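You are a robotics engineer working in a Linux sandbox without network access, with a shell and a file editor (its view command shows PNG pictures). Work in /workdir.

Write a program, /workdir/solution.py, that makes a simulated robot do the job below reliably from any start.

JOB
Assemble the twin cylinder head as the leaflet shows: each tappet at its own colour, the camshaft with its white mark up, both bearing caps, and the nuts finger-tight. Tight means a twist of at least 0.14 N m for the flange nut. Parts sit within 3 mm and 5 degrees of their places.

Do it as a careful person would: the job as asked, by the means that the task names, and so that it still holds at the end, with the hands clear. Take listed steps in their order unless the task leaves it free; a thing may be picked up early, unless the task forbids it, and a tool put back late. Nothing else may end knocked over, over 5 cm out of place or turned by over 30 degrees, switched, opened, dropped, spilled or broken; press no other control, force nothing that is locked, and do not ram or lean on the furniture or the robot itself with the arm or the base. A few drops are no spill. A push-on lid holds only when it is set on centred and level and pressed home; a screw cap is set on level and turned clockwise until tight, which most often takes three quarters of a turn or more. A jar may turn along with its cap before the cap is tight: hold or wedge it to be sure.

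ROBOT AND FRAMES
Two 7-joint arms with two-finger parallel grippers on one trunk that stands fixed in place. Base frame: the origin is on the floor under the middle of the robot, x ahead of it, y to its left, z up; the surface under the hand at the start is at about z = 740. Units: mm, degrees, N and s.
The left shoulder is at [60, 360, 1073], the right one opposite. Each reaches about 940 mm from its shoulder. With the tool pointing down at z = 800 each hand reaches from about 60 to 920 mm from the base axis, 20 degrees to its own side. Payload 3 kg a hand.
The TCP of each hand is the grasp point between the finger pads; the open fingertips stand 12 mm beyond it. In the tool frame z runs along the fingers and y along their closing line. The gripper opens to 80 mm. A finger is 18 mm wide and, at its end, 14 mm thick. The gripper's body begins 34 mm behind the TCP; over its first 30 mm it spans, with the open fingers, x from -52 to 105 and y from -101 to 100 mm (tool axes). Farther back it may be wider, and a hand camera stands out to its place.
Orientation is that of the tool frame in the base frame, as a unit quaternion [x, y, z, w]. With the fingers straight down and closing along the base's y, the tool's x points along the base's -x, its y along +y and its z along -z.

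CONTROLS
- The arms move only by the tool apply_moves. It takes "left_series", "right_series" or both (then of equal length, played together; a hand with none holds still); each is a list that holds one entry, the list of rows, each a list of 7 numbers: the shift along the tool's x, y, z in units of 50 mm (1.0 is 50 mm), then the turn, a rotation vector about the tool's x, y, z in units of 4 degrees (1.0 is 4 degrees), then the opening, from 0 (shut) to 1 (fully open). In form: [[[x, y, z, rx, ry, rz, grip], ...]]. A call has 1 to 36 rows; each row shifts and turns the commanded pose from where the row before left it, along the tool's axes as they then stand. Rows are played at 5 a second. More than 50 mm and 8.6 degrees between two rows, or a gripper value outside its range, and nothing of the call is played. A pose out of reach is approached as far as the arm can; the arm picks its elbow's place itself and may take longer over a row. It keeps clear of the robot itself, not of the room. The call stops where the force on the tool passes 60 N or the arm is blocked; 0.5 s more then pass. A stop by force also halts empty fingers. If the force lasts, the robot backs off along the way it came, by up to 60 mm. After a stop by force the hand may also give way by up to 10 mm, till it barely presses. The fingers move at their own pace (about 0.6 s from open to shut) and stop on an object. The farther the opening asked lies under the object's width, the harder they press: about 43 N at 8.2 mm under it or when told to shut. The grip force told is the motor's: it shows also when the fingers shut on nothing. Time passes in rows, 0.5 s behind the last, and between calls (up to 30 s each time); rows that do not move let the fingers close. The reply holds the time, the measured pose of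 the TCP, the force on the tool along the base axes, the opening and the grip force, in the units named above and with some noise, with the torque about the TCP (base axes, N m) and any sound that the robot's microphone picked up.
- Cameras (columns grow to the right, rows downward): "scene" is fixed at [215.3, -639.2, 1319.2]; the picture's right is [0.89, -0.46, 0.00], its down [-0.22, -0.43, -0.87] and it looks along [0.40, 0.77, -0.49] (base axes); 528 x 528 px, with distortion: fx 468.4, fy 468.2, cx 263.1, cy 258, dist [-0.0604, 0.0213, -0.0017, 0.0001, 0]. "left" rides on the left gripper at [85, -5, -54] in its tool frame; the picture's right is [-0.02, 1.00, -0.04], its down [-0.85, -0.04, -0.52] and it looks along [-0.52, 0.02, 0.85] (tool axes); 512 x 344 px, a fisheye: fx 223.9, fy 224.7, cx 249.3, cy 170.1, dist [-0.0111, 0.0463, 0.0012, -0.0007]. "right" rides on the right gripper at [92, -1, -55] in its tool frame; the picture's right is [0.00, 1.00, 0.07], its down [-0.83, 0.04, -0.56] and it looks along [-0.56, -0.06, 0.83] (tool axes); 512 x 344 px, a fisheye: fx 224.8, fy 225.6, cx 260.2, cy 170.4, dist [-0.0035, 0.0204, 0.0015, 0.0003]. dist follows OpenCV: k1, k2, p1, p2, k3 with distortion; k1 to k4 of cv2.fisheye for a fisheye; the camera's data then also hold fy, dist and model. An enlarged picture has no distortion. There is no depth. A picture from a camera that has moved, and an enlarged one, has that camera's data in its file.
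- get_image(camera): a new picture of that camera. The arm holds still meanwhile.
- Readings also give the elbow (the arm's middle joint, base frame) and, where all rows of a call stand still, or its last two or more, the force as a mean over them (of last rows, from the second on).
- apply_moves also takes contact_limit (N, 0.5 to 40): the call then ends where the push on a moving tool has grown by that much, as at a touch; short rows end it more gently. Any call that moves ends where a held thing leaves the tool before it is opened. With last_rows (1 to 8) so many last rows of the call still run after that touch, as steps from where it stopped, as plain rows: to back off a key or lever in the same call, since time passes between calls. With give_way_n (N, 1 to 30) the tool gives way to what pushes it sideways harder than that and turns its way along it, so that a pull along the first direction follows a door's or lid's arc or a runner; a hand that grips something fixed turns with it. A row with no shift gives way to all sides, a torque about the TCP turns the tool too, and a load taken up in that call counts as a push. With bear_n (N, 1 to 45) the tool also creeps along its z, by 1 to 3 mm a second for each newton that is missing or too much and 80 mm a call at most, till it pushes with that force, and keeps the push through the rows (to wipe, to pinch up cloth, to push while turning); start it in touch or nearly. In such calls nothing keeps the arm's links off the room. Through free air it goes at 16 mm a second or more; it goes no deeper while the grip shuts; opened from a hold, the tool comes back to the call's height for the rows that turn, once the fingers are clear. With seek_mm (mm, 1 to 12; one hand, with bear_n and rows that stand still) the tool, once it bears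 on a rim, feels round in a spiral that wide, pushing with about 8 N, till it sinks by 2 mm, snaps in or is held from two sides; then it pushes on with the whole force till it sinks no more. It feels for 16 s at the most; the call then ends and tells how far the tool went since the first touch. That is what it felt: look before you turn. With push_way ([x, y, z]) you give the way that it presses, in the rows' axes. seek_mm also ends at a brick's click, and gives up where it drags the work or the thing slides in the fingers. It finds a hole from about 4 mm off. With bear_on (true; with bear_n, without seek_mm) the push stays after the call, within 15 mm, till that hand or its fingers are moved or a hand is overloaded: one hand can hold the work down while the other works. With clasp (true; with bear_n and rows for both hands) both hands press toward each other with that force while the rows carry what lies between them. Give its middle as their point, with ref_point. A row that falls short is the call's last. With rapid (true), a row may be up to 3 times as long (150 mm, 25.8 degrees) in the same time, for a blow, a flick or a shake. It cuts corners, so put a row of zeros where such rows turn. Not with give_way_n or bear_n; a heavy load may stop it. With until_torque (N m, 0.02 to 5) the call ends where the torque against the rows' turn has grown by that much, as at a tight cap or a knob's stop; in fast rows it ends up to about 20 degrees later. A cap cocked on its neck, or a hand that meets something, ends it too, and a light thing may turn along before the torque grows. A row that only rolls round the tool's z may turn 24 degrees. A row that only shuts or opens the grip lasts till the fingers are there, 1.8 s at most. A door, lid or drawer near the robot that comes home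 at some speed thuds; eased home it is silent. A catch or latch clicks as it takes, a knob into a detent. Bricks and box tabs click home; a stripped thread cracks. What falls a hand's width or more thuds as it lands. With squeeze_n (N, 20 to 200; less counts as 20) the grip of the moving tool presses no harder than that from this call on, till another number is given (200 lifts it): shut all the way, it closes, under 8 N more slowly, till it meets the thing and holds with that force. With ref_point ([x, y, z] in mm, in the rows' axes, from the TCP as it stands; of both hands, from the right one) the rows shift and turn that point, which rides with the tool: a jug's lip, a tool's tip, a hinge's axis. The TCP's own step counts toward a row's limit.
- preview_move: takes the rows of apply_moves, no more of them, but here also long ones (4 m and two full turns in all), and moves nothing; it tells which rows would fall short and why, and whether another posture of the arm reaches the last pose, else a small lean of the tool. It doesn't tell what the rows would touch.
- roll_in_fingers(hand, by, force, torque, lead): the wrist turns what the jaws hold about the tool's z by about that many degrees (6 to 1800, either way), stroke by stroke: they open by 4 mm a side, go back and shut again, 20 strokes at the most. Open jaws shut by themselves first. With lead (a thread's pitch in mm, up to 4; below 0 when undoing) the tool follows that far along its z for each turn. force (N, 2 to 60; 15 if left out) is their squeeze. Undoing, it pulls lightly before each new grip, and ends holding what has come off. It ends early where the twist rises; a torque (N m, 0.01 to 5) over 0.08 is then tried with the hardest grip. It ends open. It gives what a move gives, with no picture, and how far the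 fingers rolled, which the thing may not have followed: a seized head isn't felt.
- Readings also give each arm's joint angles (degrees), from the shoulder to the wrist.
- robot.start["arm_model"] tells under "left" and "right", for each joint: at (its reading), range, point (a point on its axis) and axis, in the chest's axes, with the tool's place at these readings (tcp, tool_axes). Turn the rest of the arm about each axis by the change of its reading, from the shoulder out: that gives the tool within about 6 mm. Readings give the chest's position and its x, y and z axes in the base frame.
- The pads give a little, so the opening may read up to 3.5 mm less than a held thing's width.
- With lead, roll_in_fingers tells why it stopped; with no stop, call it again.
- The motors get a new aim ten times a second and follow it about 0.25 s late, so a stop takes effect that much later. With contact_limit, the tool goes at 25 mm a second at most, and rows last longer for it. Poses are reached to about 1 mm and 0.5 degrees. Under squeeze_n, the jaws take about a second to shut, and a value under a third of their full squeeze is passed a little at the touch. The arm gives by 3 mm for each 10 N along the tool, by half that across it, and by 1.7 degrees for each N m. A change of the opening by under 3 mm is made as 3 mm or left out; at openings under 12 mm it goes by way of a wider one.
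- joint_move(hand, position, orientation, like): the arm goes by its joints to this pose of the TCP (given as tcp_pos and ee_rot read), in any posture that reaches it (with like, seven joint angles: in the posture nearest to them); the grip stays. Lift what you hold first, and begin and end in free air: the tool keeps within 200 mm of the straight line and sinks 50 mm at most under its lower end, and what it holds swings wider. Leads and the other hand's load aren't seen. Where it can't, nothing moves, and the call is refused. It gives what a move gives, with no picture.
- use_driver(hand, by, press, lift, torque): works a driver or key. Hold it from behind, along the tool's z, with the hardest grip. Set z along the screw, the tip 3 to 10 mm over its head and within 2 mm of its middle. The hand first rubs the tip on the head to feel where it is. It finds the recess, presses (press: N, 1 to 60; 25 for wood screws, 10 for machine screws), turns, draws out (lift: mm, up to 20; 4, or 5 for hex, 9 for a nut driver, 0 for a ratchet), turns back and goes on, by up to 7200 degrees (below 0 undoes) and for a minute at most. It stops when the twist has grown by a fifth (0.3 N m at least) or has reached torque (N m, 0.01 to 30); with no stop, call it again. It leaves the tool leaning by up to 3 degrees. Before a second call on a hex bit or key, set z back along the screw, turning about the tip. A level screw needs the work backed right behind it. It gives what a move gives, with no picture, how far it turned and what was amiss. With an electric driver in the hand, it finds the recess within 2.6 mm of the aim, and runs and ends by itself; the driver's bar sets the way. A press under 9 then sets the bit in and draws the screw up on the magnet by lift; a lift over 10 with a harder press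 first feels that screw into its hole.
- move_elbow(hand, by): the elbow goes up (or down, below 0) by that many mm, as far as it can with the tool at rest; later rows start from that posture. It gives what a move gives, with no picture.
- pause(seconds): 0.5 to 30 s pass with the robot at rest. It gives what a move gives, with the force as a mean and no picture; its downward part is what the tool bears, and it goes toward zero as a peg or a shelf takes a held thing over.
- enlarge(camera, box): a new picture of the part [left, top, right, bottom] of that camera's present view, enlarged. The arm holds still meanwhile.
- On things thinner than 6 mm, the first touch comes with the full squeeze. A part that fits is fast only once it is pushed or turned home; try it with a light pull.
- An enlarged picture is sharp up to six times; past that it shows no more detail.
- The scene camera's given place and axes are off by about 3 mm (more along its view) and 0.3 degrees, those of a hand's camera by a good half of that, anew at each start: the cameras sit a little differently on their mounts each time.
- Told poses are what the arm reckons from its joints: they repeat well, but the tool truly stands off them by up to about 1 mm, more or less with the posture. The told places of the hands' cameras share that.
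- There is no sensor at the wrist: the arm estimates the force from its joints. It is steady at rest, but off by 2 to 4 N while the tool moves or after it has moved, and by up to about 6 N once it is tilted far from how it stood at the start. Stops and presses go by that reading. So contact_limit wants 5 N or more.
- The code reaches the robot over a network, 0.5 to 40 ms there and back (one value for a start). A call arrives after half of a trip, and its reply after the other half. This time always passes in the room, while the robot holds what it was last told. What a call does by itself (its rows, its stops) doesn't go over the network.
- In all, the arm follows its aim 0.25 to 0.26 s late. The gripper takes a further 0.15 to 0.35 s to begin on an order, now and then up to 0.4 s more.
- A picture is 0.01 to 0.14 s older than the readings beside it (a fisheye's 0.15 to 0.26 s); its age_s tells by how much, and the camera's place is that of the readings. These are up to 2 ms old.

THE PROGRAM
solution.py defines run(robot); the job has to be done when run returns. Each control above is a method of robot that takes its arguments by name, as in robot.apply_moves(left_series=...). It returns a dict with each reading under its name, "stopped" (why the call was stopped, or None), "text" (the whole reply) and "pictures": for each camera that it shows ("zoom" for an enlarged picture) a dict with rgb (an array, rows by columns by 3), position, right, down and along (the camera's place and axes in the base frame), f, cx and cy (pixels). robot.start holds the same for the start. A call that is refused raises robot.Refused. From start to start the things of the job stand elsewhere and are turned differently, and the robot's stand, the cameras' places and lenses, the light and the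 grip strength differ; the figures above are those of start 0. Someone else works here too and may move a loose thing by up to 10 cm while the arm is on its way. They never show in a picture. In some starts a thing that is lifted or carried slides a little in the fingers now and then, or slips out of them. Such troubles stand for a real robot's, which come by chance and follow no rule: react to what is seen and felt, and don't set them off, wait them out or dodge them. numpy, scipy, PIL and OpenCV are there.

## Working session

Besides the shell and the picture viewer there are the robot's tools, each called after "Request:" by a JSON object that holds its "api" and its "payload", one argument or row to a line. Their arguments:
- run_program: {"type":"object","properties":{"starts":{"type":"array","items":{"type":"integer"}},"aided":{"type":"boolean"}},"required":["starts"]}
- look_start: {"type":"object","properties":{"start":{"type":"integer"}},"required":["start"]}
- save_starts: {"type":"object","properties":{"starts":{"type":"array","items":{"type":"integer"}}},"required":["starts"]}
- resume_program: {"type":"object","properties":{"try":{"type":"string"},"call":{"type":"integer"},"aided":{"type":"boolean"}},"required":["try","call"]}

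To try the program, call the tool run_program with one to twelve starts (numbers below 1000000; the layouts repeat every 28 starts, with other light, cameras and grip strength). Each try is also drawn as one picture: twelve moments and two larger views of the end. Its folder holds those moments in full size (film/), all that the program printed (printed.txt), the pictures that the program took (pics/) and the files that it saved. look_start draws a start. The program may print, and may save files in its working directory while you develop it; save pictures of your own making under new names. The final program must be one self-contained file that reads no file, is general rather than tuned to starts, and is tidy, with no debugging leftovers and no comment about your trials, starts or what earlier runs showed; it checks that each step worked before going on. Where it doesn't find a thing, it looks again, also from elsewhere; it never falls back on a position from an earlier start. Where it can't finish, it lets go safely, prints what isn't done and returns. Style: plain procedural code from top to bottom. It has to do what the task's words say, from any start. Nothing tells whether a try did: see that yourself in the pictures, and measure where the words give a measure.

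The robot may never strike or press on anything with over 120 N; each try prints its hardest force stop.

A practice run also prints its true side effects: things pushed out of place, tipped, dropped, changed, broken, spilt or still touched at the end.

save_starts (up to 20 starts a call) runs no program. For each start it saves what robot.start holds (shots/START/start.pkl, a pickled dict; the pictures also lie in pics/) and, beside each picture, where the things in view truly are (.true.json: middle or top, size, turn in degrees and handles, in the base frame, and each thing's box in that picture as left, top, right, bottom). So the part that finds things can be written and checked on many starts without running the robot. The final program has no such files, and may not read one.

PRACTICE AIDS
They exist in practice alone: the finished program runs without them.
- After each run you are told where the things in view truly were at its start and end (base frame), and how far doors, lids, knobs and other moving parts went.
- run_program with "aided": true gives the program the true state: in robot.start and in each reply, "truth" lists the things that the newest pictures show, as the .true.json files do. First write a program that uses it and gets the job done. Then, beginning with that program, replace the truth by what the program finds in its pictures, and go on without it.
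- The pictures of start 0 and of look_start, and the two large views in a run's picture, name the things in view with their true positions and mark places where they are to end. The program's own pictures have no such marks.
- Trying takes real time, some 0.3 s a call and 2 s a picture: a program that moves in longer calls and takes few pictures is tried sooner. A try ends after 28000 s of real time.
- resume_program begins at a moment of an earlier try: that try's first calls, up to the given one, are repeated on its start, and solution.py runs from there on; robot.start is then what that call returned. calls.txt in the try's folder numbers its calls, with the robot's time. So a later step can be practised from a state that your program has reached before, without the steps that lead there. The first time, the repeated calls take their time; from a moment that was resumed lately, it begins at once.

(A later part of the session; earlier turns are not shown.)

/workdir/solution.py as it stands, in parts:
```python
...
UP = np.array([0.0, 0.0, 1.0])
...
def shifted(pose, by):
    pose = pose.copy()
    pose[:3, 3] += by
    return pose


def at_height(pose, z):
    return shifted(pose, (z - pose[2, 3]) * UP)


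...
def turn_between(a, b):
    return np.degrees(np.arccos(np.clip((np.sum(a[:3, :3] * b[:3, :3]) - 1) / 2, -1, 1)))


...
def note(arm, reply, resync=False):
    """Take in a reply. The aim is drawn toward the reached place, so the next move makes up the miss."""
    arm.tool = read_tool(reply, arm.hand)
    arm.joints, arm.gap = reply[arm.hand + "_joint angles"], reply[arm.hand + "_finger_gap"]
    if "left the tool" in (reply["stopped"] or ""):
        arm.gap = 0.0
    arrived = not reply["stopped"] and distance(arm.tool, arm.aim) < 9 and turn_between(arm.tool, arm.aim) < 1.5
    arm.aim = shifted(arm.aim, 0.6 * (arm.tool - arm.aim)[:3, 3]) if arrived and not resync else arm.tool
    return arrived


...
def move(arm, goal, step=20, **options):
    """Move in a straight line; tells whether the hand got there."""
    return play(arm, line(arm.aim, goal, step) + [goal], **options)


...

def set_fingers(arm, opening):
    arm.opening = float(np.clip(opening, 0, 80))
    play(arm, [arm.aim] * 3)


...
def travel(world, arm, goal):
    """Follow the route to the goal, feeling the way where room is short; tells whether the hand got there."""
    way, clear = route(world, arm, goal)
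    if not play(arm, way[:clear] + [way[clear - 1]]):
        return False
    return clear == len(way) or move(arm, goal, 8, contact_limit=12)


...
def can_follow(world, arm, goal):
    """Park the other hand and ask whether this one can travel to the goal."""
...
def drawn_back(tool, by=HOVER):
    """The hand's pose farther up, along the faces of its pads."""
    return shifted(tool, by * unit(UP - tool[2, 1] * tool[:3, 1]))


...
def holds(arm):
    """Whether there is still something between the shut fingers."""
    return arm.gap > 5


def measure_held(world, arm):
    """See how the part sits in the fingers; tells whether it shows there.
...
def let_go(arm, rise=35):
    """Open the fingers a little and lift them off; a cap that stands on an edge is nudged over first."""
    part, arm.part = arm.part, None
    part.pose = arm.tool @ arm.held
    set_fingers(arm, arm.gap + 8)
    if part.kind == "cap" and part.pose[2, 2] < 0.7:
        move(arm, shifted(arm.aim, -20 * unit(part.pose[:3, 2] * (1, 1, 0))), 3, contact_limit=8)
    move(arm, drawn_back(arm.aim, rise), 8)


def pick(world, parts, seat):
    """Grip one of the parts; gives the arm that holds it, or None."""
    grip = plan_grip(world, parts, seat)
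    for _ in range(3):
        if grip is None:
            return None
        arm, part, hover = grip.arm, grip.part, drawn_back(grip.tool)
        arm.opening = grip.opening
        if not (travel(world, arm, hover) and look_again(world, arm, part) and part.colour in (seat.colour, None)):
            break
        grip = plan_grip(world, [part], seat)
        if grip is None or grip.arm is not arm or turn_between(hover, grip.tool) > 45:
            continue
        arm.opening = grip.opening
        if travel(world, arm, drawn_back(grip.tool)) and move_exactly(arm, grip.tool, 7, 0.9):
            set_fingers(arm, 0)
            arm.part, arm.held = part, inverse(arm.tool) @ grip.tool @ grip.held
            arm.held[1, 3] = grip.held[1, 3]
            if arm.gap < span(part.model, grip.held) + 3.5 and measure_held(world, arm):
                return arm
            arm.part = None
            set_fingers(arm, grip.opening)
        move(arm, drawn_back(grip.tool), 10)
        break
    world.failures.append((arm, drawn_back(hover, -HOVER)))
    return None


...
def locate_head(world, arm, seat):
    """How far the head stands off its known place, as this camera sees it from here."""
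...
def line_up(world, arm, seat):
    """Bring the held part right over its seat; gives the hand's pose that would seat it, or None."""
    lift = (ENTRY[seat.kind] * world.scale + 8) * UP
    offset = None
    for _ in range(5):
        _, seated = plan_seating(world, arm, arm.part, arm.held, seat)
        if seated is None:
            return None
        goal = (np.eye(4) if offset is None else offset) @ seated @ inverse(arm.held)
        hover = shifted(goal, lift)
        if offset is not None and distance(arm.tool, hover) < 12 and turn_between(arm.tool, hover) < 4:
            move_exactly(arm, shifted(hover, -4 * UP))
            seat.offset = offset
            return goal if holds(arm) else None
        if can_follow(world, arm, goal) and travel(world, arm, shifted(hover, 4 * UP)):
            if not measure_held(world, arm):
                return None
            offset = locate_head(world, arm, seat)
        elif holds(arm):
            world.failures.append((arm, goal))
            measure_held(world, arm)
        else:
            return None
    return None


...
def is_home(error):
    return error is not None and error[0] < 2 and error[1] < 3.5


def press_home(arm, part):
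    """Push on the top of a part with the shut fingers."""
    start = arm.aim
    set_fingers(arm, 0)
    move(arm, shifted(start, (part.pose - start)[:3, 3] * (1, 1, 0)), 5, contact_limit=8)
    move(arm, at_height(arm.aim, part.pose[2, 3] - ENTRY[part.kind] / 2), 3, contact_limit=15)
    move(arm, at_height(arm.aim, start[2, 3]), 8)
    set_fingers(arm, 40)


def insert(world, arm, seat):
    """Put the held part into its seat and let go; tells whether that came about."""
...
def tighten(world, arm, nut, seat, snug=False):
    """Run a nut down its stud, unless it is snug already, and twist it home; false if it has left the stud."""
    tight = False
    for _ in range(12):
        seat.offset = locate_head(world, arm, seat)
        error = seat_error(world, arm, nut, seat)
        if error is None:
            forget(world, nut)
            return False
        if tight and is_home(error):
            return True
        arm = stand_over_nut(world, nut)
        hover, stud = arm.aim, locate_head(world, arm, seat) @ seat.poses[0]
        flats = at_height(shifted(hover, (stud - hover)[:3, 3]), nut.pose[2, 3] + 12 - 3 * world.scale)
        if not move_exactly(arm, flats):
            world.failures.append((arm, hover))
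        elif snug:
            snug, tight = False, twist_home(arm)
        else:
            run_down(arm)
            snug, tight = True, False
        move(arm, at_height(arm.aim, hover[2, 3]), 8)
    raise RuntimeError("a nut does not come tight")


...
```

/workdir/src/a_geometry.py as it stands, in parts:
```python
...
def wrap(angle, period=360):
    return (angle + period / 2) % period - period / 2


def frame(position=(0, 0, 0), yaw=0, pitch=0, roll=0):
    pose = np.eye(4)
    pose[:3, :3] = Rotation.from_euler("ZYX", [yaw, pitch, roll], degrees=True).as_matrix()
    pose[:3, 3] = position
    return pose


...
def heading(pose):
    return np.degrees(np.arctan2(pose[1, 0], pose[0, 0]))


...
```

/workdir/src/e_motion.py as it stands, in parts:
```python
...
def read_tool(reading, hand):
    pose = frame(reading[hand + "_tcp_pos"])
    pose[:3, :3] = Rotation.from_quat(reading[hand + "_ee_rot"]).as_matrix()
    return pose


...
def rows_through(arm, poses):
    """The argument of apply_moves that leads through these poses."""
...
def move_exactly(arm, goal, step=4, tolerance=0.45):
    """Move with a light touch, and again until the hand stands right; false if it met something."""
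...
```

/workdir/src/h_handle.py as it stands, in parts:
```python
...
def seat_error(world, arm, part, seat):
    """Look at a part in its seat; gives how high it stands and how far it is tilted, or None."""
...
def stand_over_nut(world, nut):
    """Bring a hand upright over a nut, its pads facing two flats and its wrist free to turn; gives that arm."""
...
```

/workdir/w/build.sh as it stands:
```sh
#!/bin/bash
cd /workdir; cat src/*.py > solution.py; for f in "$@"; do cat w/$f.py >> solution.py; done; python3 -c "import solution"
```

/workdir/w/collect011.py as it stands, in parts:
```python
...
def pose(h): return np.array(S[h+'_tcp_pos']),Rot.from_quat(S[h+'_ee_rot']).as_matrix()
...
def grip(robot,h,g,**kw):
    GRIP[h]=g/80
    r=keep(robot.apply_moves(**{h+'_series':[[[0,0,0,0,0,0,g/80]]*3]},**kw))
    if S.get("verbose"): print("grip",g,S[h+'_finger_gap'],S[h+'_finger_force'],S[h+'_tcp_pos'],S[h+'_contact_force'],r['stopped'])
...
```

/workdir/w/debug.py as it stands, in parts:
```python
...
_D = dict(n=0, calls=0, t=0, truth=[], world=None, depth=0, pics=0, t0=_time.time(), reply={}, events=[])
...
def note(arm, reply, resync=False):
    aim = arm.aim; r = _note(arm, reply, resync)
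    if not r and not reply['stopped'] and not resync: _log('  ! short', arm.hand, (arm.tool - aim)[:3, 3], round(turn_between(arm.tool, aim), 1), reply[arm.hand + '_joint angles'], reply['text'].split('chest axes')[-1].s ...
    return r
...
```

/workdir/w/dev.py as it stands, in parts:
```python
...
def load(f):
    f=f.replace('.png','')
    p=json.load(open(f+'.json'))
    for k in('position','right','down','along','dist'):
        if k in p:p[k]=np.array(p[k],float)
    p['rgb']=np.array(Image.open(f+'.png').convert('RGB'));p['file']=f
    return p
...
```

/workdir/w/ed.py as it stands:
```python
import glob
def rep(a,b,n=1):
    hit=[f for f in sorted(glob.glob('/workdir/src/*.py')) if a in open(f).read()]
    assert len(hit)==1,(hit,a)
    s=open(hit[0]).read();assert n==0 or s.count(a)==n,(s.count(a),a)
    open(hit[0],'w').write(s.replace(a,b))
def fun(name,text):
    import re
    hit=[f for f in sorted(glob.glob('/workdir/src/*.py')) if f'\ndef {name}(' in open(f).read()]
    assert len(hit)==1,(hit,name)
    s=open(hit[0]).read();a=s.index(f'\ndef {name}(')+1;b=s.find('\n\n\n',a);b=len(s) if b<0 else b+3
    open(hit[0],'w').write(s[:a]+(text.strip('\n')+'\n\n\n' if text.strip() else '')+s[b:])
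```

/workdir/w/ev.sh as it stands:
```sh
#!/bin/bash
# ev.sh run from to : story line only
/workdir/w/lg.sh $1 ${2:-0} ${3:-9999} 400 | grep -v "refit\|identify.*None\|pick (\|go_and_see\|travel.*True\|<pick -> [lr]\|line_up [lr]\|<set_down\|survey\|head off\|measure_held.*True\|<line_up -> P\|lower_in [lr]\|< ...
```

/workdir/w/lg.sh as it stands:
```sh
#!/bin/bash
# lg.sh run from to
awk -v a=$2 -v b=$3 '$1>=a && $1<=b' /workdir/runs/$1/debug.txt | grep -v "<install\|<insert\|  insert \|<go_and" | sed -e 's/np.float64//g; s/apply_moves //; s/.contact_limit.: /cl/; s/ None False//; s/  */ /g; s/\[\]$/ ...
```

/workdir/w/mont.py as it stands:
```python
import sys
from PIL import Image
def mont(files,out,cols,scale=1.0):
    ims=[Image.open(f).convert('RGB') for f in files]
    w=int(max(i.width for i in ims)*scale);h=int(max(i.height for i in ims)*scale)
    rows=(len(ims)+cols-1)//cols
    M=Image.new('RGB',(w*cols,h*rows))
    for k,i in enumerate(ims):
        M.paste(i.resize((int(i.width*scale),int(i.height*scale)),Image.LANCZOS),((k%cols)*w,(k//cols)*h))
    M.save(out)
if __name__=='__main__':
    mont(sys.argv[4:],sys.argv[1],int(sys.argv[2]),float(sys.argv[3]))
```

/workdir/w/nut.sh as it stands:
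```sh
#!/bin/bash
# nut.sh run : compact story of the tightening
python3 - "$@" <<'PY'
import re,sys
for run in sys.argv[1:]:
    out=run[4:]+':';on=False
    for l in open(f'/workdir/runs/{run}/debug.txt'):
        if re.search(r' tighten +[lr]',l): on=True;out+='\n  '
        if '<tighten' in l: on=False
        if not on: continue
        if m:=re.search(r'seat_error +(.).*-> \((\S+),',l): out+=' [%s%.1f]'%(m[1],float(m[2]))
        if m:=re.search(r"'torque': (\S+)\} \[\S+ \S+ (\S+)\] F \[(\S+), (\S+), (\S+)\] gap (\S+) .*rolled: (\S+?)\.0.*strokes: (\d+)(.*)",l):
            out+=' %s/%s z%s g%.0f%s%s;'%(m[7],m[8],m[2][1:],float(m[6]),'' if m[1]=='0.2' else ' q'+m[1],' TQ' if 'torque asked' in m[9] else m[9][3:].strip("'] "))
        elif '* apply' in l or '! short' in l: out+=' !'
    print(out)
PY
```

```bash
cd /workdir && cat > w/t37.py <<'E'
import re,glob,sys,collections,numpy as np
S=collections.defaultdict(list); H=collections.defaultdict(list)
for d in sorted(glob.glob('runs/03[23678]_*') if len(sys.argv)<2 else glob.glob(sys.argv[1])):
    last=None; insp=False
    for l in open(d+'/debug.txt'):
        if re.search(r'\d +inspect',l): insp=True
        if m:=re.match(r'\s*(\d+).* refit (\w+) (\S+)',l): last=(float(m[3]),d[5:]+'@'+m[1],m[2])
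        elif (m:=re.search(r' (seat_error|measure_held|look_again) ',l)) and last:
            S[m[1]+'/insp'*insp,last[2]].append(last[:2])
            if (e:=re.search(r'-> \((\S+),(\S+)\)',l)) and float(e[1])<4: H[insp,last[2]].append((float(e[1]),float(e[2])))
            last=None
for k,v in sorted(S.items()):
    v.sort(); print(k,len(v),np.percentile([x[0] for x in v],[2,10,50]).round(2),v[:3])
for k,v in sorted(H.items()):
    v=np.array(v); print(k,np.percentile(v[:,0],[0,10,50,90,99,100]).round(1),np.percentile(v[:,1],[50,90,99,100]).round(1))
E
python3 w/t37.py
```

```text
('look_again', 'camshaft') 42 [0.39 0.55 0.63] [(0.0, '033_start142@162'), (0.47, '038_start198@166'), (0.51, '033_start142@147')]
('look_again', 'cap') 82 [0.41 0.7  0.75] [(0.0, '033_start153@159'), (0.0, '036_start148@198'), (0.66, '036_start148@206')]
('look_again', 'nut') 172 [0.09 0.65 0.72] [(0.0, '033_start140@353'), (0.0, '033_start150@338'), (0.0, '038_start177@352')]
('look_again', 'tappet') 162 [0.59 0.68 0.78] [(0.0, '033_start145@225'), (0.0, '036_start152@67'), (0.57, '038_start200@150')]
('measure_held', 'camshaft') 81 [0.37 0.56 0.6 ] [(0.0, '033_start142@156'), (0.24, '038_start198@160'), (0.45, '038_start198@172')]
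('measure_held', 'cap') 163 [0.43 0.54 0.64] [(0.0, '037_start173@188'), (0.36, '036_start171@181'), (0.38, '038_start199@198')]
('measure_held', 'nut') 303 [0.61 0.64 0.7 ] [(0.55, '032_start147@208'), (0.58, '032_start143@281'), (0.58, '038_start202@399')]
('measure_held', 'tappet') 303 [0.64 0.68 0.74] [(0.46, '038_start200@111'), (0.6, '038_start200@136'), (0.61, '033_start145@105')]
('seat_error', 'camshaft') 108 [0.43 0.44 0.49] [(0.43, '032_start141@146'), (0.43, '032_start143@157'), (0.43, '032_start148@171')]
('seat_error', 'cap') 72 [0.53 0.55 0.62] [(0.52, '037_start173@216'), (0.53, '036_start172@202'), (0.54, '032_start148@209')]
('seat_error', 'nut') 649 [0.56 0.61 0.67] [(0.5, '038_start179@393'), (0.5, '038_start181@457'), (0.52, '038_start179@493')]
('seat_error', 'tappet') 145 [0.72 0.74 0.79] [(0.66, '038_start202@118'), (0.7, '038_start180@121'), (0.72, '037_start173@74')]
('seat_error/insp', 'camshaft') 36 [0.44 0.45 0.48] [(0.44, '038_start179@575'), (0.44, '038_start181@532'), (0.45, '032_start141@325')]
('seat_error/insp', 'cap') 72 [0.52 0.54 0.6 ] [(0.5, '037_start148@584'), (0.52, '032_start148@407'), (0.53, '033_start148@372')]
('seat_error/insp', 'nut') 224 [0.54 0.57 0.63] [(0.49, '038_start179@583'), (0.51, '038_start179@581'), (0.52, '037_start173@602')]
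(False, 'camshaft') [-0.5 -0.2 -0.   0.1  0.3  0.3] [0.5 1.4 2.3 2.8]
(False, 'cap') [-1.4 -0.7  0.1  0.6  1.2  1.3] [0.7 2.1 3.1 3.3]
(False, 'nut') [-1.9 -0.9 -0.6 -0.2  0.5  1. ] [0.3 0.5 1.1 1.8]
(False, 'tappet') [-2.2 -1.7 -1.3 -0.9 -0.   3.2] [0.6 1.1 1.4 1.7]
(True, 'camshaft') [-0.2 -0.1  0.1  0.2  0.2  0.3] [0.5 1.4 2.1 2.1]
(True, 'cap') [-1.4 -0.9  0.   0.8  1.5  1.7] [0.9 1.3 1.5 1.6]
(True, 'nut') [-2.2 -1.2 -0.7 -0.2  0.2  0.2] [0.3 0.5 1.1 1.2]
```

```bash
cd /workdir && grep -B1 "seat_error.*{cap.*,\(2\.[3-9]\|3\)[0-9.]*)" runs/03[23678]_*/debug.txt | cut -c6-190 | sed 's/debug.txt//; s/  */ /g'; grep "seat_error.*{tappet.*-> (\(0\.[3-9]\|[1-9]\)" runs/03[23678]_*/debug.txt | cut -c6-190 | sed 's/  */ /g'; w/ev.sh 036_start171 176 196; w/ev.sh 038_start199 190 216;  w/ev.sh 037_start173 180 200
```

```text
032_start143/- 177 272 refit cap 0.57 (([-0.01,0.34,-1.57]),([-3.3,0.44,0.25]))
032_start143/: 177 272 seat_error left {cap P([729.8 242.3 878.2] y90.5 t0.2) False None} seat -> (0.43,3.33) 

032_start148/- 209 321 refit cap 0.54 (([-0.03,0.32,-1.73]),([-2.3,-0.39,-0.22]))
032_start148/: 209 321 seat_error right {cap P([590.4 27.7 876.7] y92.8 t0.3) False None} seat -> (0.27,2.33) 

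036_start168/- 206 364 refit cap 0.65 (([0.01,-0.27,-2.62]),([2.88,-0.84,-0.07]))
036_start168/: 206 364 seat_error right {cap P([679. 202.7 886.5] y-95.1 t0.4) False None} seat -> (-0.62,3.00) 
038_start180/debug.txt: 94 142 seat_error left {tappet P([619.5 62.7 838.5] y-0.5 t0.1) False yellow} seat -> (3.22,0.61) 
 177 288 shut 18.1
 181 292 measure_held left -> False 
 181 292 <line_up -> None 
 181 292 set_down left seat
 184 302 * {cl8} [550.5, -140.2, 765] F [0.9, 1.8, 4] gap 18 
 186 307 forget {cap P([ 560 -157 755] y29 t0.1) False None} -> None 
 191 320 id 30 -> (cap,P([ 560 -159 753] y29 t0.1)) [1.7s]
 193 327 plan left P([ 560 -159 763] y-60 t179.9) w28 c1 
 196 336 id 10 -> (cap,P([ 560 -157 754] y29 t0.1)) 
 190 295 id 10 -> (cap,P([697 -40 754] y106 t0.2)) 
 191 295 plan left P([678 -46 765] y16 t168.0) w28 c5 
 194 303 shut 17 59.2
 198 308 measure_held left -> False 
 198 308 <line_up -> None 
 198 308 set_down left seat
 201 317 * {cl8} [549.7, -140.2, 765] F [0.6, 0.4, -0] gap 17 
 203 322 forget {cap P([ 549 -161 755] y-0 t0.1) False None} -> None 
 209 335 id 30 -> (cap,P([ 550 -162 754] y-0 t0.0)) [1.9s]
 211 344 plan left P([ 550 -162 763] y-90 t180.0) w28 c1 
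 214 353 id 10 -> (cap,P([ 549 -160 754] y-0 t0.1)) 
 215 353 plan left P([ 549 -161 763] y-90 t179.9) w28 c-0 
 180 298 plan right P([ 574 -330 749] y60 t179.9) w31 c-1 
 184 306 shut 21 67.2
 188 312 measure_held right -> False 
 188 312 <line_up -> None 
 188 312 set_down right seat
 191 322 * {cl8} [461.0, 130.2, 761] F [-0.5, -1.0, 1] gap 20 ["row 11 (right hand): touch; the commanded pose now lies on the row's line, as far alon
 193 327 forget {cap P([461 130 752] y89 t0.3) False None} -> None 
 197 330 id 30 -> (cap,P([460 130 741] y90 t0.1)) [1.5s]
 198 330 plan right P([460 130 750 ] y0 t180.0) w31 c-1 
 200 336 id 10 -> (cap,P([460 129 740] y90 t0.3)) 
```

```bash
cd /workdir && rm -f w/m.png; python3 w/mont.py w/m.png 3 0.9 runs/036_start171/o0181.jpg runs/038_start199/o0198.jpg runs/037_start173/o0188.jpg runs/032_start143/o0177.jpg runs/036_start168/o0206.jpg runs/038_start180/o0094.jpg
```

```text
(no output)
```

View /workdir/w/m.png

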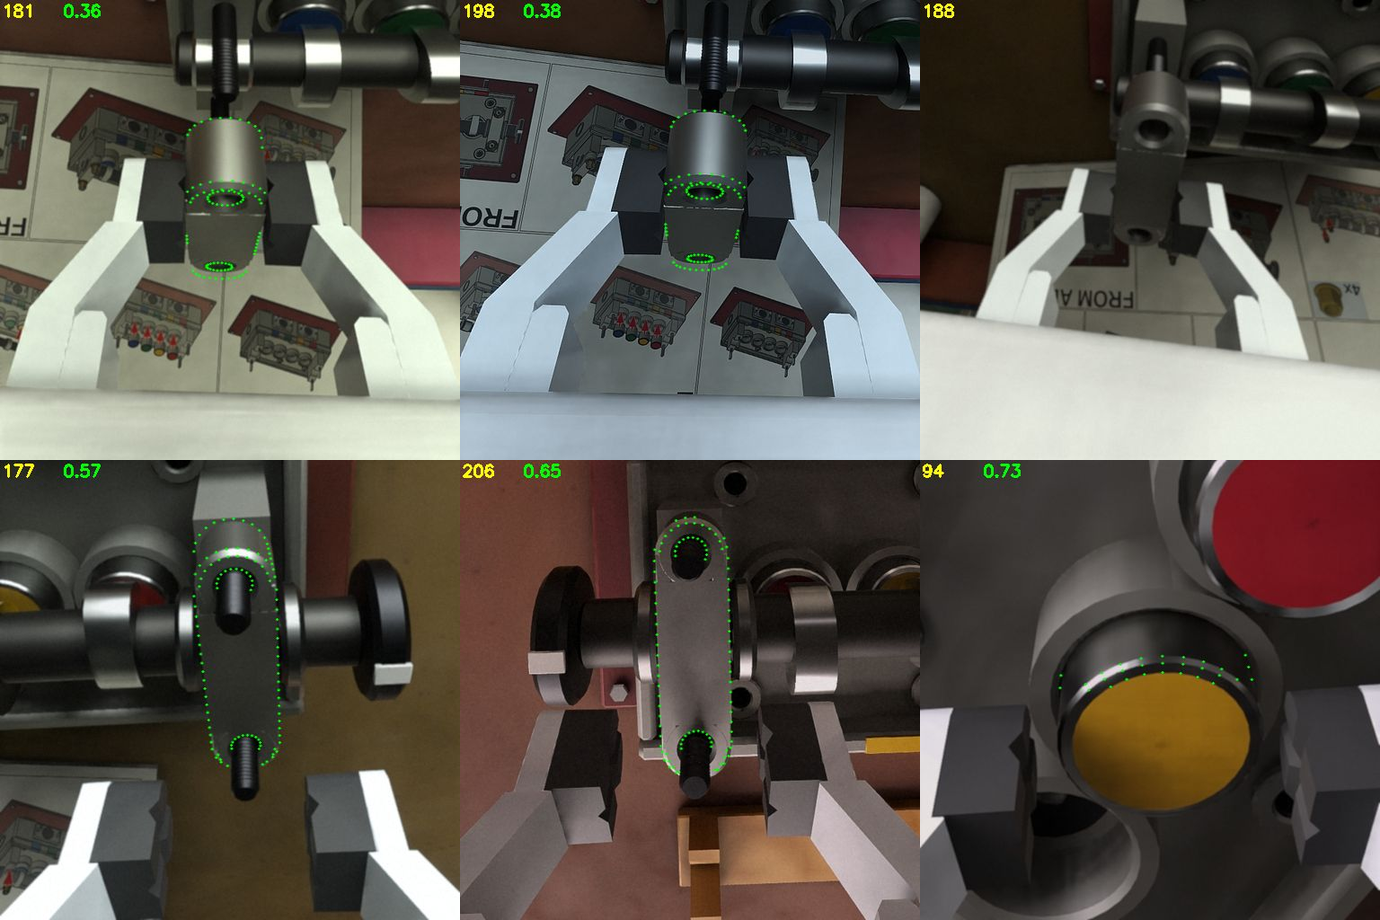

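```bash
cd /workdir && w/lg.sh 038_start180 89 102 200; echo; w/lg.sh 037_start173 184 189 200; grep -c "left the tool" runs/03[678]_*/debug.txt | grep -v ":0"
```

```text
 89 136 head off [0.54 0.73 1.97] [-0.01 -0.05 0.03] [(0.65)]
 90 137 <line_up -> P([620.2 61.1 851.6] y-60.3 t167.9) 
 90 137 lower_in left seat P([620.2 61.1 851.6] y-60.3 t167.9)
 91 140 <lower_in -> True 
 93 142 * {} [620.1, 61.2, 863.2] F [-0.6, 1.7, -0.5] gap 35.7 ['stopped in row 3 (left hand): the held thing left the tool; the commanded pose is now the measured one']
 93 142 sits_well left {tappet P([619.5 62.7 838.5] y-0.5 t0.1) False yellow} seat
 94 142 refit tappet 0.73 (([0.04,0.01,1.22]),([-0.04,0.61,-0.]))
 94 142 seat_error left {tappet P([619.5 62.7 838.5] y-0.5 t0.1) False yellow} seat -> (3.22,0.61) 
 94 142 press_home left {tappet P([619.6 62.6 840.5] y-0.4 t0.6) False yellow}
 95 144 shut 0.0 50.5
 96 145 * {cl8} [619.5, 62.7, 863.7] F [-0.2, 1.2, -0.9] gap 0.0 
 97 147 * {cl15} [619.9, 61.9, 862.6] F [-1.0, 2.3, 0.0] gap 0.0 ["stopped in row 7 (left hand): the force on the tool changed by as much as was asked; the commanded pose now lies on the row's line, a
 99 149 <press_home -> None 
 100 149 refit tappet 0.73 (([0.13,0.15,-3.22]),([-0.65,0.29,-0.05]))
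 100 149 seat_error left {tappet P([619.6 62.6 840.5] y-0.4 t0.6) False yellow} seat -> (-1.22,0.71) 
 100 149 <sits_well -> True 
 100 149 install seat[618.7 22.5 835.3]
 100 149 pick ({tappet P([442. 270.2 759.6] y1.0 t0.4) False green}) seat
 101 149 plan_grip ({tappet P([442. 270.2 759.6] y1.0 t0.4) False green}) seat -> left P([442.1 270.2 772.6] y-59.0 t179.7) w39.3 c-1.0 
 102 154 travel left P([442.3 270.4 832.6] y-59.0 t179.7) -> True 

 184 306 shut 21.0 67.2
 185 306 refit cap 0.61 (([-0.49,-0.17,0.22]),([-0.14,-0.22,0.21]))
 185 306 measure_held right -> True 
 185 306 <pick -> right [1.7s]
 185 306 line_up right seat
 187 312 travel right P([ 562. -193.8 922.2] y-7.1 t179.6) -> True 
 188 312 refit cap 0.00 None
 188 312 measure_held right -> False 
 188 312 <line_up -> None 
 188 312 set_down right seat
runs/036_start168/debug.txt:1
runs/036_start169/debug.txt:2
runs/038_start177/debug.txt:1
runs/038_start179/debug.txt:1
runs/038_start180/debug.txt:1
runs/038_start200/debug.txt:1
runs/038_start201/debug.txt:1
```

```bash
cd /workdir && python3 - <<'E'
import sys; sys.path.insert(0,'w')
from ed import *
rep('''    if "left the tool" in (reply["stopped"] or ""):''','''    if arm.opening == 0 and "left the tool" in (reply["stopped"] or ""):''')
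rep('turn_between(arm.tool, arm.aim) < 1.5','turn_between(arm.tool, arm.aim) < 2.2')
rep('''def set_fingers(arm, opening):''','''def withdraw(arm, goal):
    """Lift the hand away from the work, in a second go if a part that settles has ended the first."""
    if not move(arm, goal, 8):
        move(arm, goal, 8)


def set_fingers(arm, opening):''')
rep('    move(arm, drawn_back(arm.aim, rise), 8)','    withdraw(arm, drawn_back(arm.aim, rise))')
rep('move(arm, drawn_back(grip.tool), 10)','withdraw(arm, drawn_back(grip.tool))')
rep('move(arm, at_height(arm.aim, start[2, 3]), 8)','withdraw(arm, at_height(arm.aim, start[2, 3]))')
rep('move(arm, at_height(arm.aim, hover[2, 3]), 8)','withdraw(arm, at_height(arm.aim, hover[2, 3]))')
rep('''        if can_follow(world, arm, goal) and travel(world, arm, shifted(hover, 4 * UP)):
            if not measure_held(world, arm):
                return None
            offset = locate_head(world, arm, seat)
        elif holds(arm):
            world.failures.append((arm, goal))
            measure_held(world, arm)
        else:
            return None
''','''        if can_follow(world, arm, goal) and travel(world, arm, shifted(hover, 4 * UP)) and measure_held(world, arm):
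            offset = locate_head(world, arm, seat)
            continue
        if holds(arm):
            world.failures.append((arm, goal))
        if not measure_held(world, arm):
            return None
''')
rep('error[1] < 3.5','error[1] < 4.5')
E
w/build.sh; awk 'length>120{print FILENAME":"FNR": "length}' solution.py; grep -h "\* " runs/03[678]_*/debug.txt | grep -o "\(stopped[^:]*: \|heard\)[^;']*" | sed 's/row [0-9]*//; s/left hand\|right hand//' | sort | uniq -c | sort -rn | head -20
```

```text
    114 stopped in  (): the force on the tool changed by as much as was asked
     89 stopped: the twist at the wrist rose to the torque asked for
     18 stopped in  (): it sank and bears again, or is held from two sides
      8 stopped in  (): the held thing left the tool
      1 stopped: the grip shut on nothing
      1 stopped: the arm has no room for the strokes
```

```bash
cd /workdir && w/ev.sh 038_start178 190 222 160; echo; w/ev.sh 038_start197 348 364 200; echo; w/ev.sh 038_start198 148 196 160
```

```text
 190 290 id 10 -> (cap,P([ 815 -200 740] y5 t0.3)) 
 191 290 plan right P([ 815 -203 751] y-84 t156.0) w29 c6 
 194 298 shut 19 50.6
 196 298 preview: right hand would fall short: row 8, 9, 10, 11, 12, 13, 14, 15, 16, 17, 18, 19, 20, 21, 22, 23, 24, 25, 26, 27, 28, 29, 30, 31 (row 8: the arm 
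 198 298 preview: right hand would fall short: row 8, 9, 10, 11, 12, 13, 14, 15, 16, 17, 18, 19, 20, 21, 22, 23, 24, 25, 26, 27, 28, 29, 30, 31 (row 8: the arm 
 200 298 preview: right hand would fall short: row 8, 9, 10, 11, 12, 13, 14, 15, 16, 17, 18, 19, 20, 21, 22, 23, 24, 25, 26, 27, 28, 29, 30, 31 (row 8: the arm 
 202 298 preview: right hand would fall short: row 8, 9, 10, 11, 12, 13, 14, 15, 16, 17, 18, 19, 20, 21, 22, 23, 24, 25, 26, 27, 28, 29, 30, 31 (row 8: the arm 
 203 298 <line_up -> None [1.7s]
 203 298 set_down right seat
 206 309 * {cl8} [610.5, -139.3, 754] F [-4.3, 0.4, -1] gap 19 
 208 313 forget {cap P([ 608 -137 742] y59 t0.2) False None} -> None 
 212 317 id 30 -> (cap,P([ 607 -136 741] y60 t0.0)) [1.9s]
 214 324 plan left P([ 607 -136 750] y-29 t180.0) w29 c2 
 217 333 id 10 -> (cap,P([ 607 -138 740] y60 t0.3)) 
 218 333 plan left P([ 607 -138 749] y-29 t179.7) w29 c1 
 221 341 shut 18 51.3

 349 986 err nut -> (-0.75,0.18) 
 349 986 install seat[681 34 875]
 350 986 plan right P([ 688 -240 750] y-16 t179.9) w22 c-0 
 352 990 id 10 -> (nut,P([ 686 -241 740] y42 t0.3)) [1.3s]
 353 990 plan right P([ 686 -241 749] y-17 t179.9) w22 c-0 
 355 997 ! short right [-0 -0 0] 1 [14.3, 44.2, -3.7, 104.8, 4.8, 30.8, 27] 
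 356 1000 <pick -> None [2.1s]
 357 1000 plan right P([ 686 -241 749] y42 t179.8) w22 c0 
 359 1003 id 10 -> (nut,P([ 687 -242 740] y41 t0.2)) [1.4s]
 360 1003 plan right P([ 687 -242 749] y42 t179.9) w22 c-0 
 363 1012 shut 12 58.5

 148 241 err tappet -> (-1.58,0.58) 
 148 241 install seat[611 -37 850]
 149 241 plan left P([407 2 765] y-88 t145.7) w47 c12 [1.5s]
 153 246 plan left P([407 2 765] y-88 t145.7) w47 c12 [1.5s]
 158 257 shut 30 36.2
 160 257 measure_held left -> False 
 162 262 <pick -> None [4.1s]
 163 262 plan left P([405 43 759] y-87 t170.2) w29 c13 [1.6s]
 167 267 plan left P([405 43 759] y-88 t170.2) w29 c13 [1.4s]
 170 275 shut 19 36.0
 172 275 <line_up -> None 
 172 275 set_down left seat
 176 289 * {cl8} [431.6, -19.1, 773] F [-0.5, -0.2, -2] gap 19 
 178 293 forget {camshaft P([431 -18 770] y-96 t10.0) False None} -> None 
 183 298 plan left P([430 -20 774] y-96 t165.7) w29 c3 
 187 307 plan left P([431 -19 774 ] y-96 t165.8) w29 c1 
 190 314 shut 19 35.7
```

```bash
cd /workdir && grep -B4 -A8 "shut on nothing\|no room for the strokes" runs/03[678]_*/debug.txt | grep -v "refit\|head off" | sed 's/debug.txt//; s/  */ /g' | cut -c6-300; echo; grep -B6 "it sank and bears" runs/03[678]_*/debug.txt | grep " lower_in\|sank" | sed 's/debug.txt//; s/  */ /g; s/{.*}//; s/stopped in row.*sides//' | cut -c6-230
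```

```text
036_start171/- 340 864 travel left P([756.6 66.5 920.6] y-34.8 t180.0) -> True 
036_start171/- 343 921 * roll_in_fingers {'hand': 'left', 'by': 900, 'lead': 1.25, 'torque': 0.18} [756.3, 67.7, 892.0] F [0.0, 2.3, 1.6] gap 19.7 ['fingers rolled: 900.0', 'strokes: 6']
036_start171/- 344 981 * roll_in_fingers {'hand': 'left', 'by': 900, 'lead': 1.25, 'torque': 0.18} [756.7, 67.6, 888.9] F [0.5, -1.2, 0.9] gap 19.7 ['fingers rolled: 900.0', 'strokes: 6']
036_start171/: 345 1031 * roll_in_fingers {'hand': 'left', 'by': 900, 'lead': 1.25, 'torque': 0.18} [756.4, 68.7, 887.7] F [-0.6, -0.4, 2.1] gap 11.7 ['fingers rolled: 250.0', 'strokes: 7', 'stopped: the arm has no room for the strokes']
036_start171/- 348 1033 seat_error left {nut P([756.6 66.5 885.6] y-89.8 t0.2) False None} seat -> (-0.66,0.35) 
036_start171/- 351 1042 travel left P([756.5 67.3 913.6] y-74.6 t180.0) -> True 
036_start171/- 355 1047 shut 11.5
036_start171/- 360 1052 twist True 4.0 [11.5, 11.5, 11.8, 12.2, 24.2]

038_start200/- 338 610 travel right P([552.8 44.8 924.9] y79.6 t180.0) -> True 
038_start200/- 341 675 * roll_in_fingers {'hand': 'right', 'by': 900, 'lead': 1.25, 'torque': 0.18} [553.7, 44.9, 899.3] F [-1.0, 0.9, 0.9] gap 21.8 ['fingers rolled: 900.0', 'strokes: 7']
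038_start200/- 342 736 * roll_in_fingers {'hand': 'right', 'by': 900, 'lead': 1.25, 'torque': 0.18} [553.6, 45.0, 900.5] F [-0.5, 1.6, 0.5] gap 21.6 ['fingers rolled: 900.0', 'strokes: 7']
038_start200/: 343 794 * roll_in_fingers {'hand': 'right', 'by': 900, 'lead': 1.25, 'torque': 0.18} [554.3, 45.2, 902.4] F [-0.4, 2.0, 0.8] gap 7.7 ['fingers rolled: 541.0', 'strokes: 6', 'stopped: the grip shut on nothing']
038_start200/- 346 795 seat_error right {nut P([552.8 44.8 889.9] y24.6 t0.1) False None} seat -> (-0.61,0.22) 
038_start200/- 348 802 travel right P([553.4 45.8 917.3] y79.7 t180.0) -> True 
038_start200/- 354 809 shut 12.5 44.2

036_start148/- 95 138 lower_in left seat P([586.3 140.3 842.6] y-87.7 t179.1)
036_start148/: 98 144 * apply_moves  [585.8, 141.0, 845.6] F [0.5, -1.1, 0.2] gap 28.4 ['; the commanded pose is now the measured one']
036_start148/- 287 636 lower_in left seat P([555.1 211.2 888. ] y-72.2 t179.9)
036_start148/: 290 644 * apply_moves  [554.5, 212.7, 896.6] F [3.1, -1.7, -0.7] gap 12.2 ['; the commanded pose is now the measured one']
036_start152/- 373 1051 lower_in right seat P([591.6 -50. 896.1] y44.4 t179.8)
036_start152/: 376 1071 * apply_moves  [590.7, -49.9, 903.9] F [-0.2, 0.0, 0.7] gap 12.0 ['; the commanded pose is now the measured one']
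036_start168/- 241 434 lower_in left seat P([708.5 200. 901.2] y-5.0 t179.7)
036_start168/: 244 440 * apply_moves  [707.6, 200.2, 907.4] F [-0.9, -1.0, 0.7] gap 12.9 ['; the commanded pose is now the measured one']
036_start168/- 338 823 lower_in left seat P([691.1 2. 900.9] y-20.4 t179.9)
036_start168/: 341 830 * apply_moves  [690.0, 2.8, 907.5] F [-1.4, -1.7, -0.7] gap 12.9 ['; the commanded pose is now the measured one']
036_start169/- 230 386 lower_in left seat P([700.9 230.7 888.7] y11.0 t180.0)
036_start169/: 233 405 * apply_moves  [700.4, 231.2, 895.7] F [-0.2, 0.2, 3.0] gap 11.7 ['; the commanded pose is now the measured one']
036_start172/- 117 182 lower_in left seat P([515.1 -69. 843.9] y-50.0 t179.8)
036_start172/: 120 188 * apply_moves  [514.4, -68.0, 843.6] F [0.1, -0.6, 0.2] gap 29.1 ['; the commanded pose is now the measured one']
036_start172/- 220 362 lower_in right seat P([552.1 45.6 892.6] y24.8 t179.8)
036_start172/: 223 369 * apply_moves  [551.4, 44.8, 901.0] F [0.2, 0.3, 1.0] gap 12.5 ['; the commanded pose is now the measured one']
036_start172/- 311 702 lower_in right seat P([495.7 50.5 892.9] y24.8 t179.8)
036_start172/: 314 708 * apply_moves  [495.1, 49.8, 901.5] F [2.0, -0.8, 1.8] gap 12.5 ['; the commanded pose is now the measured one']
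036_start172/- 361 977 lower_in left seat P([ 537.2 -147.5 892.1] y10.4 t179.3)
036_start172/: 364 984 * apply_moves  [535.8, -147.9, 901.0] F [-2.0, -1.0, -0.6] gap 12.5 ['; the commanded pose is now the measured one']
037_start175/- 129 215 lower_in left seat P([715.7 -75.1 842.2] y-95.1 t179.5)
037_start175/: 132 222 * apply_moves  [715.4, -74.3, 844.1] F [-0.7, -2.1, 3.0] gap 31.5 ['; the commanded pose is now the measured one']
037_start176/- 216 352 lower_in left seat P([608.5 214.6 891.2] y-26.5 t179.5)
037_start176/: 219 359 * apply_moves  [607.6, 215.2, 898.5] F [0.4, -1.2, 3.3] gap 12.1 ['; the commanded pose is now the measured one']
038_start180/- 71 106 lower_in left seat P([620.3 100.9 850.8] y-90.3 t179.8)
038_start180/: 74 112 * apply_moves  [619.8, 101.8, 851.4] F [-1.5, 2.0, 0.7] gap 27.9 ['; the commanded pose is now the measured one']
038_start181/- 71 118 lower_in left seat P([692.7 136.8 846. ] y-89.5 t179.4)
038_start181/: 74 125 * apply_moves  [692.7, 137.8, 846.8] F [2.2, 1.1, 1.9] gap 26.6 ['; the commanded pose is now the measured one']
038_start197/- 110 188 lower_in left seat P([695.9 111.7 838.3] y-49.1 t168.5)
038_start197/: 113 194 * apply_moves  [695.1, 112.7, 839.6] F [0.7, 0.4, 0.5] gap 28.6 ['; the commanded pose is now the measured one']
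038_start197/- 372 1023 lower_in right seat P([681.5 33.7 884.9] y41.5 t179.8)
038_start197/: 375 1030 * apply_moves  [681.3, 33.6, 892.1] F [-0.1, -1.0, 0.1] gap 12.1 ['; the commanded pose is now the measured one']
038_start199/- 403 1094 lower_in right seat P([705.7 65.8 889. ] y14.7 t179.5)
038_start199/: 406 1104 * apply_moves  [705.2, 66.0, 895.2] F [0.0, -3.8, 2.5] gap 11.1 ['; the commanded pose is now the measured one']
038_start201/- 229 378 lower_in right seat P([617.5 1.4 892.6] y7.6 t179.7)
038_start201/: 232 384 * apply_moves  [616.7, 1.7, 901.3] F [-0.4, 1.4, 0.9] gap 13.0 ['; the commanded pose is now the measured one']
```

```bash
cd /workdir && for d in runs/03[78]_*; do echo -n "${d#runs/} $(grep -m1 ' shut ' $d/debug.txt | awk '{print $5}'); "; done; echo; cat w/x7.py; ls runs/035_start140 runs/034_start140 | grep -v jpg; head -c 1500 runs/035_start140/printed.txt; tail -3 runs/038_start198/calls.txt; w/nut.sh 038_start198 | cut -c1-250 | head -6
```

```text
037_start148 33.1; 037_start173 67.0; 037_start175 32.7; 037_start176 56.7; 038_start177 54.6; 038_start178 51.2; 038_start179 60.5; 038_start180 66.4; 038_start181 46.9; 038_start196 64.2; 038_start197 58.8; 038_start198 36.4; 038_start199 59.0; 038_start200 44.8; 038_start201 54.3; 038_start202 39.7; 


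def _attach(robot, run):
    world = _pickle.load(open(f'/workdir/runs/{run}/world.pkl', 'rb')); _D['world'] = world
    r = robot.pause(seconds=0.5)
    for a in world.arms: a.robot = robot; note(a, r, True); a.opening = a.gap
    return world
def _yaw(arm, p):
    T = [t for c in ('scene', arm.hand) for t in arm.robot.get_image(camera=c).get('truth', []) if 'nut' in t['name'] and np.linalg.norm(np.array(t['centre']) - p) < 15]
    return T[0] if T else {}
def _run(robot):
    world = _attach(robot, '033_start140')
    for seat in (world.seats[-4], world.seats[-2]):
        nut = seat.part; arm = stand_over_nut(world, nut)
        seat.offset = locate_head(world, arm, seat); seat_error(world, arm, nut, seat); arm = stand_over_nut(world, nut)
        stud = at_height(locate_head(world, arm, seat) @ seat.poses[0], nut.pose[2, 3] + 12 - 3 * world.scale); hover = arm.aim
        move_exactly(arm, shifted(hover, (stud - hover)[:3, 3]))
        def step(d, n=10):
            goal = arm.aim @ frame(yaw=d)
            r = robot.apply_moves(**rows_through(arm, [goal] * 2)); arm.aim = goal
            q = [robot.pause(seconds=1)[arm.hand + '_wrist_torque'][2] for _ in range(n)]
            T = [t for t in robot.get_image(camera=arm.hand).get('truth', []) if 'nut' in t['name'] and np.linalg.norm(np.array(t['centre']) - nut.pose[:3, 3]) < 15]
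            return '%.0f:%.2f(%.2f)/%d/g%.1f' % (wrap(heading(read_tool(r, arm.hand)) - heading(hover)), np.mean(q), np.std(q), T[0]['yaw'] if T else 999, r[arm.hand + '_finger_gap'])
        print('free', *[step(d) for d in (-3, -3, 3, 3)])
        set_fingers(arm, 0)
        print('cw', *[step(3) for _ in range(10)])
        print('ccw', *[step(-5) for _ in range(16)])
        print('cw', *[step(5) for _ in range(16)])
        set_fingers(arm, 24)
        move(arm, at_height(arm.aim, hover[2, 3]), 8)
runs/034_start140:
bare.png
calls.txt
debug.txt
film
film.png
joints.txt
pics
printed.txt
solution.py
world.pkl

runs/035_start140:
bare.png
calls.txt
debug.txt
film
film.png
joints.txt
pics
printed.txt
solution.py
world.pkl
free 3:-0.06(0.01)/130/g24.6 6:-0.14(0.01)/130/g24.6 3:-0.00(0.00)/130/g24.6 0:0.01(0.01)/130/g24.6
cw -3:0.03(0.05)/128/g12.9 -6:0.12(0.06)/125/g12.9 -9:-0.01(0.03)/122/g12.9 -11:0.16(0.08)/120/g12.9 -14:0.22(0.08)/117/g12.9 -17:0.27(0.07)/115/g13.1 -20:0.30(0.08)/112/g13.1 -23:0.19(0.08)/110/g13.1 -26:0.47(0.06)/109/g13.1 -29:0.42(0.06)/108/g13.3
ccw -25:0.20(0.06)/107/g12.9 -21:-0.09(0.03)/108/g12.9 -16:-0.26(0.03)/111/g13.1 -11:-0.22(0.04)/117/g13.1 -6:-0.23(0.04)/123/g12.9 -0:0.00(0.03)/129/g12.9 5:0.06(0.02)/135/g12.9 10:-0.01(0.02)/140/g12.9 15:0.13(0.01)/145/g12.9 20:-0.01(0.01)/150/g12.9 25:-0.20(0.01)/155/g12.9 30:0.03(0.01)/160/g12.9 35:-0.10(0.01)/165/g12.9 40:0.01(0.01)/170/g12.9 45:-0.00(0.01)/175/g12.9 50:-0.01(0.01)/180/g12.9
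cw 45:-0.02(0.00)/175/g12.9 40:0.12(0.00)/170/g12.9 35:-0.00(0.01)/165/g12.9 30:-0.02(0.01)/160/g12.9 25:-0.02(0.01)/155/g12.9 20:0.07(0.01)/150/g12.9 15:-0.01(0.01)/145/g12.9 10:-0.01(0.02)/140/g12.9 5:-0.10(0.02)/135/g12.9 0:0.03(0.02)/130/g12.9 -5:0.10(0.08)/126/g12.9 -9:0.06(0.04)/122/g12.9 -14:0.11(0.06)/117/g12.9 -19:0.22(0.06)/113/g13.1 -24:0.18(0.03)/111/g13.3 -29:0.23(0.06)/110/g13.8
free 3:0.01(0.01)/-63/g23.7 6:-0.05(0.01)/-63/g23.7 3:0.02(0.01)/-63/g23.7 0:-0.00(0.01)/-63/g23.7
cw -3:-0.06(0.05)/-66/g12.9 -5:0.11(0.04)/-69/g12.9 -9:0.04(0.05)/-72/g12.9 -12:0.10(0.06)/-74/g12.9 -14:0.22(0.05)/-77/g12.9 -17:0.23(0.04)/-79/g12.9 -20:0.24(0.05)/-82/g13.1 -23:0.22(0.05)/-84/g13.1 -26:0.16(0.06)/-86/g13.1 -29:0.26(0.05)/-87/g13.3
cc586 1472.8 s get_image
587 1472.8 s get_image
588 1472.8 s get_image
start198:
   [l6.0] 900/6 z88.7 g20 q0.18; 900/6 z87.3 g20 q0.18; 594/8 z88.3 g20 q0.18; [l-0.8] [l-0.7]
   [l5.6] 900/6 z88.6 g20 q0.18; 900/6 z87.1 g20 q0.18; 194/5 z86.4 g21 q0.18 TQ; [l-0.8] [l-0.7]
   [r6.0] 900/6 z87.8 g20 q0.18; 900/6 z84.7 g20 q0.18; 253/7 z84.0 g21 q0.18 TQ; [r-0.1] [r-0.6]
   [r6.2] 900/6 z88.6 g20 q0.18; 900/6 z86.0 g20 q0.18; 264/7 z85.7 g20 q0.18 TQ; [r-0.4] [r-0.6]
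   [r-0.5] [r-0.6]
```

```bash
cd /workdir && cat > w/x8.py <<'E'


def _attach(robot, run):
    world = _pickle.load(open(f'/workdir/runs/{run}/world.pkl', 'rb')); _D['world'] = world
    r = robot.pause(seconds=0.5)
    for a in world.arms: a.robot = robot; note(a, r, True); a.opening = a.gap
    return world
def _run(robot):
    world = _attach(robot, open('/workdir/w/which').read().strip()); L = []
    for n, seat in enumerate(world.seats[-4:]):
        if n % 2: continue
        nut = seat.part; arm = stand_over_nut(world, nut)
        seat.offset = locate_head(world, arm, seat); seat_error(world, arm, nut, seat); arm = stand_over_nut(world, nut)
        stud = at_height(locate_head(world, arm, seat) @ seat.poses[0], nut.pose[2, 3] + 12 - 3 * world.scale); hover = arm.aim
        move_exactly(arm, shifted(hover, (stud - hover)[:3, 3]))
        def yaw():
            T = [t for t in robot.get_image(camera=arm.hand).get('truth', []) if 'nut' in t['name'] and np.linalg.norm(np.array(t['centre']) - nut.pose[:3, 3]) < 15]
            return T[0]['yaw'] if T else np.nan
        y0 = yaw()
        def step(d, look):
            goal = arm.aim @ frame(yaw=d)
            r = robot._r.apply_moves(**rows_through(arm, [goal] * 4)); arm.aim = goal
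            q = [r[arm.hand + '_wrist_torque'][2]] + [robot._r.pause(seconds=0.5)[arm.hand + '_wrist_torque'][2] for _ in range(1)]
            L.append((n, d, wrap(heading(hover) - heading(read_tool(r, arm.hand))), np.mean(q), wrap(y0 - yaw()) if look else np.nan, r[arm.hand + '_finger_gap']))
        set_fingers(arm, 0)
        for cycle in range(4):
            for k in range(12): step(-5, k % 3 == 2)
            g = L[-1][-1]
            for k in range(80):
                step(1, k % 4 == 3)
                if L[-1][-1] > g + 1.0: break
        set_fingers(arm, 24)
        move(arm, at_height(arm.aim, hover[2, 3]), 8)
    np.save('twist.npy', np.array(L))
E
echo 038_start198 > w/which; w/build.sh debug x8
```

```text
(no output)
```

Request:
{"api": "resume_program", "payload": {
  "try": "038_start198",
  "call": 585,
  "aided": true
}}

```text
start 198: the program ran to its end; ended at 2958 s after 1439 calls; force stops 0; side effects: the hand isn't clear of ch nut2; picture: runs/039_start198/film.png
truly, at the start (base frame, mm): red tappet middle [608.0, 292.0, 751.0], turned 65.0 degrees; yellow tappet middle [556.0, 342.0, 751.0], turned -142.0 degrees; green tappet middle [447.0, 369.0, 751.0], turned -105.0 degrees; blue tappet middle [532.0, 195.0, 751.0], turned 31.0 degrees; camshaft middle [407.0, 31.0, 758.0], turned 92.0 degrees; bearing cap middle [625.0, -283.0, 747.0], turned -50.0 degrees; bearing cap middle [559.0, -389.0, 747.0], turned -94.0 degrees; flange nut middle [378.0, -185.0, 746.0], turned 95.0 degrees; flange nut middle [392.0, -376.0, 746.0], turned -54.0 degrees; flange nut middle [601.0, -225.0, 746.0], turned -11.0 degrees; flange nut middle [369.0, -248.0, 746.0], turned 164.0 degrees
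truly, at the end (base frame, mm): red tappet middle [618.0, 19.0, 825.0], turned -31.0 degrees; yellow tappet middle [614.0, -19.0, 825.0], turned -148.0 degrees; green tappet middle [610.0, -56.0, 825.0], turned -111.0 degrees; blue tappet middle [606.0, -94.0, 825.0], turned 41.0 degrees; camshaft middle [613.0, -24.0, 851.0], turned -96.0 degrees; bearing cap middle [602.0, -127.0, 860.0], turned -97.0 degrees; bearing cap middle [622.0, 52.0, 860.0], turned -98.0 degrees; flange nut middle [648.0, 49.0, 875.0], turned -124.0 degrees; flange nut middle [576.0, -124.0, 875.0], turned 87.0 degrees; flange nut middle [628.0, -130.0, 875.0], turned 131.0 degrees; flange nut middle [595.0, 55.0, 875.0], turned -60.0 degrees; leaflet middle [938.0, -140.0, 877.0], turned -93.0 degrees
TRUE tap4 1.3/0 cam1 0.6/0 cap2 1.3/0 nut4 1.0/0
real 3416 cpu 6
```

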